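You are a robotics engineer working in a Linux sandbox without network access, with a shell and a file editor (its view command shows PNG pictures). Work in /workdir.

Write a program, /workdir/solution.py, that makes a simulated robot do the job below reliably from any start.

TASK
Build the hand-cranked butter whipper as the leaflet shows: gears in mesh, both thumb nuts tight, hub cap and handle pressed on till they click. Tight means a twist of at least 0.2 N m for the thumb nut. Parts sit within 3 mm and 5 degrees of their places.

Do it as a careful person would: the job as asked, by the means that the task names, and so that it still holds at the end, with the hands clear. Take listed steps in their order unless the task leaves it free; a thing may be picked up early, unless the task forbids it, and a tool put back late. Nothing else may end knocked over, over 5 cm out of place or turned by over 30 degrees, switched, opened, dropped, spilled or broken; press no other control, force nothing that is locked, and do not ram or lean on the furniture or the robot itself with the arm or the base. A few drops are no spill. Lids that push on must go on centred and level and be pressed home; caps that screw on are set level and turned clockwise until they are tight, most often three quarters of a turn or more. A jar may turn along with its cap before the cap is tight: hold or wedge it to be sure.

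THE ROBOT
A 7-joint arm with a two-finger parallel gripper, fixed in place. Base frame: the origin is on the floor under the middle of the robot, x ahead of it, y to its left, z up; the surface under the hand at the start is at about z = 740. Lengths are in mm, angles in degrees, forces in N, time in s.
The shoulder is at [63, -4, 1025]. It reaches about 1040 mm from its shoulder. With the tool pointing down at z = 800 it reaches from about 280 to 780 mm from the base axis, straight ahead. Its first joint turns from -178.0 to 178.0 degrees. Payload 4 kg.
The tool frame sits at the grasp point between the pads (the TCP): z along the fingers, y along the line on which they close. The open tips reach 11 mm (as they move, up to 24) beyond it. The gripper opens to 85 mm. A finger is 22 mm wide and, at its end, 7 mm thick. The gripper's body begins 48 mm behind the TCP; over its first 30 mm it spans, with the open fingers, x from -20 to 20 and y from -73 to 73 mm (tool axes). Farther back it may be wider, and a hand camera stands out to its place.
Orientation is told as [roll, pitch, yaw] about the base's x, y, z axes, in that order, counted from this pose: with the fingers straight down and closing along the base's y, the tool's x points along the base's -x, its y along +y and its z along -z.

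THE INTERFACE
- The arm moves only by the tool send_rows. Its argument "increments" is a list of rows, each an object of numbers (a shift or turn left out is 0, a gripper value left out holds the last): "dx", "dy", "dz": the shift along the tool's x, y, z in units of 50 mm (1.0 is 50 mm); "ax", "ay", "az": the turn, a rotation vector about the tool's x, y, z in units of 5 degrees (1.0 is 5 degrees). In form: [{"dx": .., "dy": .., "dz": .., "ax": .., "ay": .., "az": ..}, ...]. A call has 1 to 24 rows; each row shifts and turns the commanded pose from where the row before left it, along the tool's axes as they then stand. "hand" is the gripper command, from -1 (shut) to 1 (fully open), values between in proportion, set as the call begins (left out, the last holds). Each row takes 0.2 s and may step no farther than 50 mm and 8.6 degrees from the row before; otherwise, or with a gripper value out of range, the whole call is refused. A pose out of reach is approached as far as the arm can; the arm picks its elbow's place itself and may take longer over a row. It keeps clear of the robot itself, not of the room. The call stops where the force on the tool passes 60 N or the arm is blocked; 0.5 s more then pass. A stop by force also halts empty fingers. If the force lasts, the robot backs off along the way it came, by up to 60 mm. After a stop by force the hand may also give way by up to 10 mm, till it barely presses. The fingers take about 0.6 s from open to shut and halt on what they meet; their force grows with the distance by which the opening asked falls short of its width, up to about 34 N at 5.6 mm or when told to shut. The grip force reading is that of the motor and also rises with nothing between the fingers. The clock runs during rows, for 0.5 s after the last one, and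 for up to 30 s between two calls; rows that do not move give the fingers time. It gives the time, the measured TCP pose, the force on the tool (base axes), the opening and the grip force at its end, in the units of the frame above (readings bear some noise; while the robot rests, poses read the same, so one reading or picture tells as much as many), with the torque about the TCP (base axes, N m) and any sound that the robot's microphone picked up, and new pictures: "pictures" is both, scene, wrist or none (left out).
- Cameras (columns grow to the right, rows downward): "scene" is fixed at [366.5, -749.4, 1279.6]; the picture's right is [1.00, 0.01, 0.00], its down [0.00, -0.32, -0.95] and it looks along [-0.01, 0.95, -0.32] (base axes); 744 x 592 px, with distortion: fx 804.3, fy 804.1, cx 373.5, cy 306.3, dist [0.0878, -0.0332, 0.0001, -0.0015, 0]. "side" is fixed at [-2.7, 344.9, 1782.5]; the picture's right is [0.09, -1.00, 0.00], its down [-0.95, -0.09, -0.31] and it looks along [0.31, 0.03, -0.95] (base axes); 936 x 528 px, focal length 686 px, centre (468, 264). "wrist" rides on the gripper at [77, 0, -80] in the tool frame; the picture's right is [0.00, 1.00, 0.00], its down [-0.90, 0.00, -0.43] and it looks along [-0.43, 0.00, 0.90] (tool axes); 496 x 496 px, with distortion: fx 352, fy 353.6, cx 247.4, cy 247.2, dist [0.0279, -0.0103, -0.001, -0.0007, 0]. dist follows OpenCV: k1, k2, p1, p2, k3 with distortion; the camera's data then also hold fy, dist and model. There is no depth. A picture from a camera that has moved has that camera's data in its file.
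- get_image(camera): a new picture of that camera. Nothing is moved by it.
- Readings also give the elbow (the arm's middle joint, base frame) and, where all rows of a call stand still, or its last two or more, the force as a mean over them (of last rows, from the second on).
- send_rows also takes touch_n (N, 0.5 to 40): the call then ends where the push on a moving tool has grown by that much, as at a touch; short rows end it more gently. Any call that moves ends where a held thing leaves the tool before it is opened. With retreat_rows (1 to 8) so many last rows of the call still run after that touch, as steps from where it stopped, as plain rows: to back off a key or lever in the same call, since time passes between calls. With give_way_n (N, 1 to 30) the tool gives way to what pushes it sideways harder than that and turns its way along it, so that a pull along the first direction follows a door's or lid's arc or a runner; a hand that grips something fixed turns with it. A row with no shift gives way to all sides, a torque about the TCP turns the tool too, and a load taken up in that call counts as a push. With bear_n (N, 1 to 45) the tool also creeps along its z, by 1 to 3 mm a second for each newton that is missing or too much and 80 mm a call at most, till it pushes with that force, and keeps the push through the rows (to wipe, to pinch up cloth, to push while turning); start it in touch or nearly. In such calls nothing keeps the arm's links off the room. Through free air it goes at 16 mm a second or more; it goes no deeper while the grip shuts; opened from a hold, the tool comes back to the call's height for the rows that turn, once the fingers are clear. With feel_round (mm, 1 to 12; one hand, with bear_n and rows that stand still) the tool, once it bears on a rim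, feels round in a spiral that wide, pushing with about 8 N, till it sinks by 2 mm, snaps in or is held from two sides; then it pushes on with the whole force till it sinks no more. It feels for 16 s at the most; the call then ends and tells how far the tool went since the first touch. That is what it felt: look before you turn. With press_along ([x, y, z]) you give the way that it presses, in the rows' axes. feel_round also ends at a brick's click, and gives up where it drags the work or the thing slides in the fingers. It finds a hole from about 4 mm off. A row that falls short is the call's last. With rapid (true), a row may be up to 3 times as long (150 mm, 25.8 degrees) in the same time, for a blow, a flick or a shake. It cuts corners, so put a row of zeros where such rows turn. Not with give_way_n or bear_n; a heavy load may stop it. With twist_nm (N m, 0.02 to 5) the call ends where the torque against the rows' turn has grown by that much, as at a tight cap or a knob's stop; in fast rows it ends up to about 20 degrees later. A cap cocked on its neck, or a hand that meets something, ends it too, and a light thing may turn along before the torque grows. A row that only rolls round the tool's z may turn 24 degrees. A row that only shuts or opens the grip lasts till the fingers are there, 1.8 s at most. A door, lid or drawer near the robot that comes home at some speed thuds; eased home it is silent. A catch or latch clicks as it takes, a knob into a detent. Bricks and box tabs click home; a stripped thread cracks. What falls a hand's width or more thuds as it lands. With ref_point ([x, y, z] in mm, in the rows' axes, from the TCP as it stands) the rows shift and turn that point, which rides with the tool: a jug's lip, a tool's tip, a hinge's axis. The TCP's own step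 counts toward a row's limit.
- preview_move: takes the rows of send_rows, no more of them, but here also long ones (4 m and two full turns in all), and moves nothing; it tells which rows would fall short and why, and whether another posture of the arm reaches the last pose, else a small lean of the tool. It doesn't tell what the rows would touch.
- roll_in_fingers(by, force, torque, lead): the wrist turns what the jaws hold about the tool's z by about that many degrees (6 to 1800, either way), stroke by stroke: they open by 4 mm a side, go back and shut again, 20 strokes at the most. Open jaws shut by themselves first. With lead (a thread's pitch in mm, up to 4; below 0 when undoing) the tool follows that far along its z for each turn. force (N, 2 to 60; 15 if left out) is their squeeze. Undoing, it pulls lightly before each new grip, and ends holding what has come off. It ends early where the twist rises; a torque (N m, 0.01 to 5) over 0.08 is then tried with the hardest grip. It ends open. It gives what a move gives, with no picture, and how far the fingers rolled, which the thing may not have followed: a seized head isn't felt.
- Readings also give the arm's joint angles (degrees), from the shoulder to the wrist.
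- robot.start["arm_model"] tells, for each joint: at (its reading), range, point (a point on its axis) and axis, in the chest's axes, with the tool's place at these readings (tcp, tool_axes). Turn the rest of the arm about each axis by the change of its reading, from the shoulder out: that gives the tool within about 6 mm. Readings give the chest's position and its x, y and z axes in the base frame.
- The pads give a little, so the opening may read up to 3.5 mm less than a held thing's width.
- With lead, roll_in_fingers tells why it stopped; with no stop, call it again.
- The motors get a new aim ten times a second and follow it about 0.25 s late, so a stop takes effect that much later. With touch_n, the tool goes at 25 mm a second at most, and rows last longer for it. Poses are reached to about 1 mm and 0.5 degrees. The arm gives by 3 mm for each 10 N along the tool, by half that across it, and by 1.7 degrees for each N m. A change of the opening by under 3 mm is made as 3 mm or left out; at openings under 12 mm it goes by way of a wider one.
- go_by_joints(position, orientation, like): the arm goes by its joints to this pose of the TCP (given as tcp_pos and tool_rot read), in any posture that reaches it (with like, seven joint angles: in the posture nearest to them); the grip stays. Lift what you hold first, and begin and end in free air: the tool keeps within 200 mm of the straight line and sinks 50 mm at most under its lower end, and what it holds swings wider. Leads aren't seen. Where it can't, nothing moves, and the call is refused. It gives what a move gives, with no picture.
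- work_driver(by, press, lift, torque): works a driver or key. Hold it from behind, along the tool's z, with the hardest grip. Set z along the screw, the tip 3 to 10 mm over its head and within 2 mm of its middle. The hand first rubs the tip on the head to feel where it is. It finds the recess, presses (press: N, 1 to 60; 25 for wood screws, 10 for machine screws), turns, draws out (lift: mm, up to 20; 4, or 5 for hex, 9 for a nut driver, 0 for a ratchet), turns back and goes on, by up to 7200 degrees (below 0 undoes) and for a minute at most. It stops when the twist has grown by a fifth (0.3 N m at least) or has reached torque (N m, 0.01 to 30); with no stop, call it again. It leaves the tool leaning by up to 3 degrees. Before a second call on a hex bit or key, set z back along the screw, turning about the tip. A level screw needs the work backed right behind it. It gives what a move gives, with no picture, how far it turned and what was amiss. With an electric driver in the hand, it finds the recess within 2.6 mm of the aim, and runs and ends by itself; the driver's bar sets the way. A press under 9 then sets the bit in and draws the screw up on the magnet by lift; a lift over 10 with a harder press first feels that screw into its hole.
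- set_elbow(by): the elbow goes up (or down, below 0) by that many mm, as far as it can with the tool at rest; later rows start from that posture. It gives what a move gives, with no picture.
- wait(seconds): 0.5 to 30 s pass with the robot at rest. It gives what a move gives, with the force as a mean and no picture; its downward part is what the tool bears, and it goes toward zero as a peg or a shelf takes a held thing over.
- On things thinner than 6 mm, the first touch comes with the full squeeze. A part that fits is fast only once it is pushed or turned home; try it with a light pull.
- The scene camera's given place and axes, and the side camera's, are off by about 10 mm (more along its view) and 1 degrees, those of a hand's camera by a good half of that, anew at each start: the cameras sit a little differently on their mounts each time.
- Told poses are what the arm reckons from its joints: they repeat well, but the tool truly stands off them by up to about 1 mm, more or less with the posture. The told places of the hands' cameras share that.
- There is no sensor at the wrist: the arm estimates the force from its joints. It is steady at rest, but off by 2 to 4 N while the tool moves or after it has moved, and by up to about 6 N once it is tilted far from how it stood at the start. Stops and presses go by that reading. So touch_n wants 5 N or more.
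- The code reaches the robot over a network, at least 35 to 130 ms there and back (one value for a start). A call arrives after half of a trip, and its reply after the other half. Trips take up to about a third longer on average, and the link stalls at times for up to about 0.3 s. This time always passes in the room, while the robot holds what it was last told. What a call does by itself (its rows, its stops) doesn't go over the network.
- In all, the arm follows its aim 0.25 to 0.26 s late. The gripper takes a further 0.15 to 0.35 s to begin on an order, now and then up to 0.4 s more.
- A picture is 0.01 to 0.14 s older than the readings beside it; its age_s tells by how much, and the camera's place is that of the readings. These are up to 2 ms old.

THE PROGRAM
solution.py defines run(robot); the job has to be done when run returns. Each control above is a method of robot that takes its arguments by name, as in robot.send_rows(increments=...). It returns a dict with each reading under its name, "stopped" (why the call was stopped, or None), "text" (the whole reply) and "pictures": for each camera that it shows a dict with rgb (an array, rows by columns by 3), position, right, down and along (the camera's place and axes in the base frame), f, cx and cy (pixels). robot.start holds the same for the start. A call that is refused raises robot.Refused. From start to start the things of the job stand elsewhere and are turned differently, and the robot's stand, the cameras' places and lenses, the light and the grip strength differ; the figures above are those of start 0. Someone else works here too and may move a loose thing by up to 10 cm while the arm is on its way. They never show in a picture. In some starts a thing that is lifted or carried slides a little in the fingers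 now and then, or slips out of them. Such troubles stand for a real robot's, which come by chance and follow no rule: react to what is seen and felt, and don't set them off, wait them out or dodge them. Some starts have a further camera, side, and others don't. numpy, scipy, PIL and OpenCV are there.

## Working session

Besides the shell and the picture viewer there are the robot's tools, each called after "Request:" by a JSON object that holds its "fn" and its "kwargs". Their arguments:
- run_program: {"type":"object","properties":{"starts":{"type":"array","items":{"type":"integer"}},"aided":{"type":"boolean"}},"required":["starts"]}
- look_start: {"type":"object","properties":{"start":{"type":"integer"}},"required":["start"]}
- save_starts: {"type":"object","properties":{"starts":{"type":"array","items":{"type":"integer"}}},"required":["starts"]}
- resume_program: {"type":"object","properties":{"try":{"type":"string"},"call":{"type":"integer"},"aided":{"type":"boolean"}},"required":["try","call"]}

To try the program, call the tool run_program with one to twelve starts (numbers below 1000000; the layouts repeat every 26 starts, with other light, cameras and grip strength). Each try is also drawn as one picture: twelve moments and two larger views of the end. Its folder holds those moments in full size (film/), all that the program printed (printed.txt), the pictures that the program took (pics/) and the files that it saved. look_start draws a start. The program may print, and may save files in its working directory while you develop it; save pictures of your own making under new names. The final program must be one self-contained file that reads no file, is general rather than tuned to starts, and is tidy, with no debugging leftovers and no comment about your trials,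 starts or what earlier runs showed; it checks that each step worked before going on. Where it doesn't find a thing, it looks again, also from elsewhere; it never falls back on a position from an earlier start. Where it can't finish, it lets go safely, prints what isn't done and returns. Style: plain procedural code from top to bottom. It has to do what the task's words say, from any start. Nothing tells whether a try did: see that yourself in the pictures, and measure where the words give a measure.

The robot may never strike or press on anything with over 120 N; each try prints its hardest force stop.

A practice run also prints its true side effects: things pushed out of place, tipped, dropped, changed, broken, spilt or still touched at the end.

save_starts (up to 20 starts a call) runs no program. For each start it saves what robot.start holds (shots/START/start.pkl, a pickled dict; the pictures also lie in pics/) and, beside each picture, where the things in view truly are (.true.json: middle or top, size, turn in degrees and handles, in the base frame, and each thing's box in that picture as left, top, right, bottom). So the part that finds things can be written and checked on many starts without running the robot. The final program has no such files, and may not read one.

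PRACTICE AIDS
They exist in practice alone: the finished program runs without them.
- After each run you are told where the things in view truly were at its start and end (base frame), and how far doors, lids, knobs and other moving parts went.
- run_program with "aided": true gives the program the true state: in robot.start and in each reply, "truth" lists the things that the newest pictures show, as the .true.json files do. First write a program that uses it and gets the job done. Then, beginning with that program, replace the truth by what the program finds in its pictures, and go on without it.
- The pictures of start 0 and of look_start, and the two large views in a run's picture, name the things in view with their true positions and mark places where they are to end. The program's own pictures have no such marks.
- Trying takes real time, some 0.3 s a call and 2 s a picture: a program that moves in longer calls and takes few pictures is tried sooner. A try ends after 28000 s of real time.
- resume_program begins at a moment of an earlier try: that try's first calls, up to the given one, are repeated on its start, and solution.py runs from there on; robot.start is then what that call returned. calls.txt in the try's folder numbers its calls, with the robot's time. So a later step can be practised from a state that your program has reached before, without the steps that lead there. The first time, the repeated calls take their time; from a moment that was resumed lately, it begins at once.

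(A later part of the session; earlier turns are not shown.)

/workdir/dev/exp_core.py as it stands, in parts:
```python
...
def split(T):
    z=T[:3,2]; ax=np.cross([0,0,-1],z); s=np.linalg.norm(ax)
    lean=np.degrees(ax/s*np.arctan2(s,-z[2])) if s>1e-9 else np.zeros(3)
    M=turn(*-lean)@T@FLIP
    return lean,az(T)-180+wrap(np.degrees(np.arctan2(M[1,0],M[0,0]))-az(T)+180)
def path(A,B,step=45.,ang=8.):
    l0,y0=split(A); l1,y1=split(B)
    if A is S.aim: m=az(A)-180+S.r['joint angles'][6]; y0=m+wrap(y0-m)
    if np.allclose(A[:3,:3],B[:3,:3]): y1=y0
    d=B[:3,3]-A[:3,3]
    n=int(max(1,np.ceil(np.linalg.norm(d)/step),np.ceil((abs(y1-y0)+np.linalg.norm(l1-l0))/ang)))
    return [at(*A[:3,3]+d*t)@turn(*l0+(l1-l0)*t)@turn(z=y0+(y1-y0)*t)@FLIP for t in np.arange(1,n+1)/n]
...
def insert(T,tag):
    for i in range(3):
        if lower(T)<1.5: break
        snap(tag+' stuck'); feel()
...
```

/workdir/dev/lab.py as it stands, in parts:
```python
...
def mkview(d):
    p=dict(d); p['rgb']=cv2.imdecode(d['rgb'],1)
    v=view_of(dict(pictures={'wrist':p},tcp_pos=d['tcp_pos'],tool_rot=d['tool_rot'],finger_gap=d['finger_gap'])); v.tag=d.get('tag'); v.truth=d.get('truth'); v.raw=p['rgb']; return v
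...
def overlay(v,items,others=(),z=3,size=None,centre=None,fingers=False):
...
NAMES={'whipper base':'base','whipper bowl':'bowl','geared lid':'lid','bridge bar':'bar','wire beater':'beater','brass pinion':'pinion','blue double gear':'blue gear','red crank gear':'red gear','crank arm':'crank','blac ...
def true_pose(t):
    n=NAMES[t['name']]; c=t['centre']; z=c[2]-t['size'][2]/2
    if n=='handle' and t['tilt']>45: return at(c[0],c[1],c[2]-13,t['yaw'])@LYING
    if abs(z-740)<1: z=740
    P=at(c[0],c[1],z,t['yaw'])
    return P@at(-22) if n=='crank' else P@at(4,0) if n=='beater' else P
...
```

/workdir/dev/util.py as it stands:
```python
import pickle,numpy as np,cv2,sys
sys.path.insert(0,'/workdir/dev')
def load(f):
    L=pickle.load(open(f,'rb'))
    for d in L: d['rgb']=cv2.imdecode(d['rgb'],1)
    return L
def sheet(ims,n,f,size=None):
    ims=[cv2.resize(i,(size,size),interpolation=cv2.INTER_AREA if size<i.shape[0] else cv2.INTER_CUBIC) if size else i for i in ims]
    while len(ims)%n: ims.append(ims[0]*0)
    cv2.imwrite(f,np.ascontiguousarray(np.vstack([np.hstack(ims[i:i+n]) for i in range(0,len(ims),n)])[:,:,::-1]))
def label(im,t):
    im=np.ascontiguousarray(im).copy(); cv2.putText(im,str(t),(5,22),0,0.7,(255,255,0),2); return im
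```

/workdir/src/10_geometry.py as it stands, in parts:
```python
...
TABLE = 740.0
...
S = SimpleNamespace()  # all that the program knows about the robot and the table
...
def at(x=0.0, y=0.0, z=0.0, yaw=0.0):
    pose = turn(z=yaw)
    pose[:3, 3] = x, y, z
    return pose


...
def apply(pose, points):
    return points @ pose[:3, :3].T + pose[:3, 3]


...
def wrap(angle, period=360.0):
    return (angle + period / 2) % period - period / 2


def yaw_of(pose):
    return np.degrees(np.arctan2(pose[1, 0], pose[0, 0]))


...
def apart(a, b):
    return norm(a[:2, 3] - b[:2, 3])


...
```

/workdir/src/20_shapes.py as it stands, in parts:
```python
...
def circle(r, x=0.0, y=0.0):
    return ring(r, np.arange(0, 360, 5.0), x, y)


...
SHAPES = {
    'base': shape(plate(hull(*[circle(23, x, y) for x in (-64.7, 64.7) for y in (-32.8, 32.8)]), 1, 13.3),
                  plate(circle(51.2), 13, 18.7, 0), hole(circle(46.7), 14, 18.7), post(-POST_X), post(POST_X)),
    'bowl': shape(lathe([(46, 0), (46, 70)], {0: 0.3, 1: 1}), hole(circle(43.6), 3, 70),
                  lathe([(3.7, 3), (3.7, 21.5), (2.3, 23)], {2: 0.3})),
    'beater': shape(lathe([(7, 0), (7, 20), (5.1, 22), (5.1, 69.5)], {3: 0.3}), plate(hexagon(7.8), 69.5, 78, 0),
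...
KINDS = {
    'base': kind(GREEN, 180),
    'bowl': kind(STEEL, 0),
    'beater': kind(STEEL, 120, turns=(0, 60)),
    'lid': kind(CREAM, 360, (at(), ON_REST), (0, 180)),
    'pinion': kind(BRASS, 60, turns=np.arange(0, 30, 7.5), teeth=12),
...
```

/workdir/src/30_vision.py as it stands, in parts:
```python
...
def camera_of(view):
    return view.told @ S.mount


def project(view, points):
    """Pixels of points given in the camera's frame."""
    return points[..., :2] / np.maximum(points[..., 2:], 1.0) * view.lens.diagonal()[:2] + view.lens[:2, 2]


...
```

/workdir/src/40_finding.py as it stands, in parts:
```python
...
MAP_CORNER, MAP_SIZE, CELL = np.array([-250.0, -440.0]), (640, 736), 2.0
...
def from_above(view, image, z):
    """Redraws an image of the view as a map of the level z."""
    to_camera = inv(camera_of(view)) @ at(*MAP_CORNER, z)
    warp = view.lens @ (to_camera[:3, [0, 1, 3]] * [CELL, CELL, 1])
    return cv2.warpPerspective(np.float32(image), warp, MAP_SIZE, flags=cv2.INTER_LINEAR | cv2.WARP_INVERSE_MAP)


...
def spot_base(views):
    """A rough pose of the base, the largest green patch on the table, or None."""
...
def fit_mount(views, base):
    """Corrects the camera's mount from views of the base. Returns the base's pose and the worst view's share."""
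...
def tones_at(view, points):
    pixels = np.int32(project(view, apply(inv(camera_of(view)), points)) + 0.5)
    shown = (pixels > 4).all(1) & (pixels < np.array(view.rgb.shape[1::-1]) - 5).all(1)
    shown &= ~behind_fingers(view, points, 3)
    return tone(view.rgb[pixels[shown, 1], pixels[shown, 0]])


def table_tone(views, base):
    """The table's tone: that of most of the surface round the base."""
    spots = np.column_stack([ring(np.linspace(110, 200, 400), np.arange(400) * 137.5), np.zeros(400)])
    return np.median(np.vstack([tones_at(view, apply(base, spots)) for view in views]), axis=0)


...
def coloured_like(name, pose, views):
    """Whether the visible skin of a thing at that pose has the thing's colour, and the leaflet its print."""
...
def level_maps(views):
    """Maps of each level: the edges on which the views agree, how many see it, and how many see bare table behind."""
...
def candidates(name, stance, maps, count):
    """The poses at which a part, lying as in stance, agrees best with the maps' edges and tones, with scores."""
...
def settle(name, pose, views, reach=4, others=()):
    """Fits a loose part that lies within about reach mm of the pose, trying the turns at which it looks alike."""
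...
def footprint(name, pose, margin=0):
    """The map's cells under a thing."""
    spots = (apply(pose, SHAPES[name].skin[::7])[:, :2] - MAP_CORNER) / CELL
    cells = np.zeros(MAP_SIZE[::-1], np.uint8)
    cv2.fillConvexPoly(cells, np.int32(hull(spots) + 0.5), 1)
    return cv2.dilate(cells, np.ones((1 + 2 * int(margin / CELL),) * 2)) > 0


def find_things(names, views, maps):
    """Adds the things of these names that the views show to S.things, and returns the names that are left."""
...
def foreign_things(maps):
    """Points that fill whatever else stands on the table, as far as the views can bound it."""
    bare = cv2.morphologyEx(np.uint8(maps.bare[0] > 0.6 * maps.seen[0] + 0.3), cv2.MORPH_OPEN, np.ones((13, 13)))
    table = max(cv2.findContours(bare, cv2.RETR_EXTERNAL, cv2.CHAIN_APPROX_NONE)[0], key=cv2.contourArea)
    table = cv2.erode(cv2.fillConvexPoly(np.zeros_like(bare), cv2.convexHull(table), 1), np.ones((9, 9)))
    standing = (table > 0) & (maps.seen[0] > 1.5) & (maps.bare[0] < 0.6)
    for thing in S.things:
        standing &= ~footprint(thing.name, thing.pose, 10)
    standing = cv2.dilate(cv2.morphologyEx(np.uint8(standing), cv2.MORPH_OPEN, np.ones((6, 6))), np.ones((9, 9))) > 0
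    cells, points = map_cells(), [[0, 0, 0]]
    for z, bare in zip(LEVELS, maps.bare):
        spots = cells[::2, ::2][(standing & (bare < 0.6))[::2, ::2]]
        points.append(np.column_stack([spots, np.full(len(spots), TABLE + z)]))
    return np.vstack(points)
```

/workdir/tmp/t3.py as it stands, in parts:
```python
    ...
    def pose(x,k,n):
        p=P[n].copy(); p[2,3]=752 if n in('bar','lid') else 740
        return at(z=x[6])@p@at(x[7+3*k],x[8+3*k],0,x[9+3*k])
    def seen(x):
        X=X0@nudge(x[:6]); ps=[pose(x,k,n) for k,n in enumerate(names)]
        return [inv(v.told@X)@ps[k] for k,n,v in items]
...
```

```bash
cd /workdir; cat runs/023_start4[24]/log.txt
cat >> dev/lab.py <<'EOF'
def load_run(d):
    L=pickle.load(open(d+'/shots.pkl','rb')); V=[]
    for x in L:
        v=mkview(x); v.tool=x['tool']; v.mount=x['mount']; v.held=x['held']; v.things=x['things']; v.joints=x['joint angles']; V.append(v)
    return V
def truths(V):
    T=[]
    for v in V:
        for t in v.truth or []:
            if t['name'] in NAMES and not any(o['name']==t['name'] and o['centre']==t['centre'] for o in T): T.append(t)
    return [(NAMES[t['name']],true_pose(t)@at(0,-90*(t['name']=='whipper leaflet'))) for t in T]
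EOF
cat > tmp/s6.py <<'EOF'
exec(open('/workdir/dev/lab.py').read())
for f in sys.argv[1:]:
    A=load_run(f); V=A[:14]; t0=time.time(); T=truths(A[:19])
    S.mount=np.eye(4); S.calibrated=False; S.things=[]
    base,sh=fit_mount(A[14:19],spot_base(A[14:19])); S.calibrated=True
    S.table_tone=table_tone(V,base)
    maps=level_maps(V)
    left=find_things(list(KINDS)+['nut','sleeve','leaflet'],V,maps); txt=''
    for t in S.things:
        c=[p for n,p in T if n==t.name]
        if not c: txt+=f' [{t.name}?]'; continue
        p=min(c,key=lambda p:apart(p,t.pose)); d=apart(p,t.pose); per=KINDS[t.name].period if t.name!='red gear' else 12.857
        dy=wrap(yaw_of(p)-yaw_of(t.pose),per) if per else np.degrees(np.arccos(min(1,p[:3,2]@t.pose[:3,2])))
        if d>(12 if t.name=='leaflet' else 2.5) or abs(dy)>4 or abs(p[2,3]-t.pose[2,3])>3: txt+=f' [{t.name} d{d:.0f} dz{t.pose[2,3]-p[2,3]:.0f} yaw{dy:.0f}]'
    F=foreign_things(maps)
    print(f,round(sh,2),'left',left,txt,f'{time.time()-t0:.0f}s',flush=True)
    im=sum(from_above(v,v.rgb*v.clear[...,None],TABLE) for v in V)/np.maximum(maps.seen[0],.01)[...,None]; im=np.ascontiguousarray(im.clip(0,255).astype(np.uint8))
    for p in F: cv2.circle(im,tuple(np.int32((p[:2]-MAP_CORNER)/2).tolist()),1,(int((p[2]-740)*2.3),0,255-int((p[2]-740)*2.3)),-1)
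    for t in S.things: cv2.drawContours(im,cv2.findContours(np.uint8(footprint(t.name,t.pose)),0,1)[0],-1,(255,255,0),1)
    s=f.split('start')[1]; cv2.imwrite(f'tmp/map{s}.png',label(im[::-1],s)[:,:,::-1])
EOF
export OMP_NUM_THREADS=1; (python tmp/s6.py runs/023_start4[23] > tmp/o1.txt 2>&1 &  python tmp/s6.py runs/023_start4[45] > tmp/o2.txt 2>&1; wait); cat tmp/o1.txt tmp/o2.txt
python - <<'EOF'
import sys; sys.path.insert(0,'dev')
from util import *
sheet([cv2.imread(f'tmp/map{s}.png')[:,:,::-1] for s in (42,43,44)],3,'tmp/a.jpg')
EOF
```

```text
0 [67.1, 17.4, -0.2, 89.2, 0.0, 73.5, 112.7] {'stretch': np.float64(528.7569712436815), 'elbow': np.float64(1426.5173066034563), 'bend': np.float64(73.52569601190486), 'roll': np.float64(112.57290412154097)} [114.0, 114.0, 1426.2]
14 [[79.8, -0.6, 0.2, 112.0, -0.3, 43.4, 0.4], [47.5, -1.2, 24.7, 112.5, 0.3, 43.6, 0.3], [6.2, 23.4, 46.6, 81.4, -25.0, 58.4, 18.9], [43.3, 21.3, 33.2, 81.3, -17.1, 56.1, 12.8], [76.1, 20.0, 15.3, 80.6, -8.0, 55.1, 6.4]]
20 [356.2 524.8 740. ] [ 1.8  2.3 -1.6]
0 [-32.2, 24.0, -67.2, 83.1, 22.1, 87.3, 145.8] {'stretch': np.float64(548.6310782301709), 'elbow': np.float64(1436.3467413167577), 'bend': np.float64(83.28584283179768), 'roll': np.float64(167.7425138025853)} [194.9, -96.0, 1412.0]
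15 [[32.0, 1.8, -48.9, 110.9, 3.1, 42.9, -2.4], [3.2, 0.1, -19.2, 111.6, -0.6, 43.2, 0.9], [-20.0, 20.2, 5.7, 79.7, -2.4, 55.3, 2.1], [13.7, 20.7, -10.4, 79.5, 5.2, 55.3, -3.7], [49.1, 22.0, -25.4, 79.6, 13.8, 55.5, -10.2]]
21 [339.  589.2 740. ] [ -4.8   1.5 -13. ]
runs/023_start42 0.52 left []  [leaflet d691 dz-0 yaw1] 35s
runs/023_start43 0.55 left []  [bowl d3 dz0 yaw0] [leaflet d11 dz3 yaw0] [leaflet d826 dz3 yaw0] 35s
runs/023_start44 0.6 left []  [leaflet d839 dz0 yaw0] 36s
runs/023_start45 0.49 left ['pinion']  [lid d3 dz1 yaw0] [leaflet d10 dz4 yaw-0] [leaflet d835 dz3 yaw2] 35s
```

View /workdir/tmp/a.jpg

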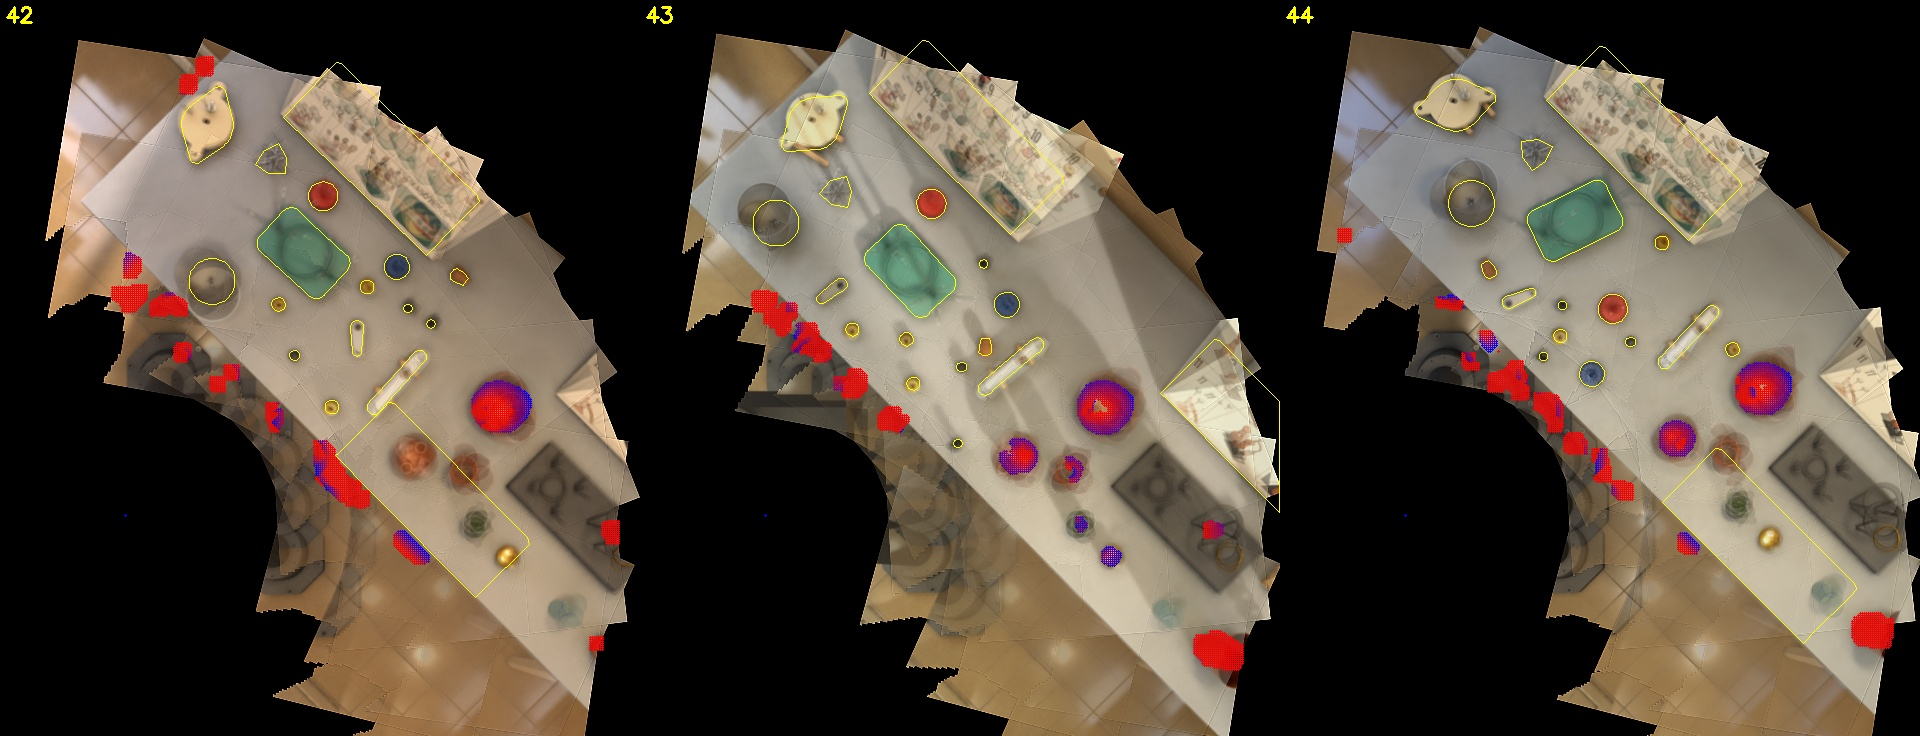

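```bash
cd /workdir; python - <<'EOF'
p='/workdir/src/40_finding.py'; s=open(p).read()
s=s.replace("np.uint8(maps.bare[0] > 0.6 * maps.seen[0] + 0.3)","np.uint8(maps.bare[0] > 0.7 * maps.seen[0] + 0.7)")
open(p,'w').write(s)
EOF
cat > tmp/s9.py <<'EOF'
exec(open('/workdir/dev/lab.py').read())
f,name=sys.argv[1:3]
A=load_run(f); V=A[:14]; T=truths(A[:19])
S.mount=np.eye(4); S.calibrated=False; S.things=[]
base,sh=fit_mount(A[14:19],spot_base(A[14:19])); S.calibrated=True
S.table_tone=table_tone(V,base)
maps=level_maps(V); P=[p for n,p in T if n==name]
for p,sc in candidates(name,KINDS[name].stances[0],maps,6):
    W=[v for v in V if len(tones_at(v,apply(p,SHAPES[name].skin[::200])))]
    q,s=settle(name,p,W); print(p[:2,3],round(sc,2),len(W),coloured_like(name,p,W),round(s,2),round(min(apart(q,t) for t in P),1))
p=P[0]; W=[v for v in V if len(tones_at(v,apply(p,SHAPES[name].skin[::200])))]
for v in W: print(np.median(tones_at(v,apply(p,SHAPES[name].skin[::20])),0)-S.table_tone, round(settle(name,p,[v])[1],2))
sheet([overlay(v,[],z=4,size=240,centre=project(v,apply(inv(camera_of(v)),p[:3,3]))) for v in W],8,'tmp/a.jpg')
EOF
python tmp/s9.py runs/023_start45 pinion
```

```text
[542. 374.] 1.56 7 True 0.22 262.8
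[382. 366.] 1.54 7 True 0.24 193.7
[ 728. -108.] 1.27 5 True 0.22 452.4
[ 718. -122.] 1.25 5 True 0.26 453.6
[416. 538.] 1.22 7 True 0.13 368.7
[376. 172.] 1.21 7 True 0.75 0.8
[0.25 0.02 0.24] 0.81
[-0.4   0.25  0.89] 0.72
[-0.83  0.24  1.03] 0.7
[-0.76  0.23  0.93] 0.72
[-0.89  0.27  1.13] 0.73
[-0.26  0.23  1.03] 0.76
[-0.33  0.19  1.  ] 0.83
```

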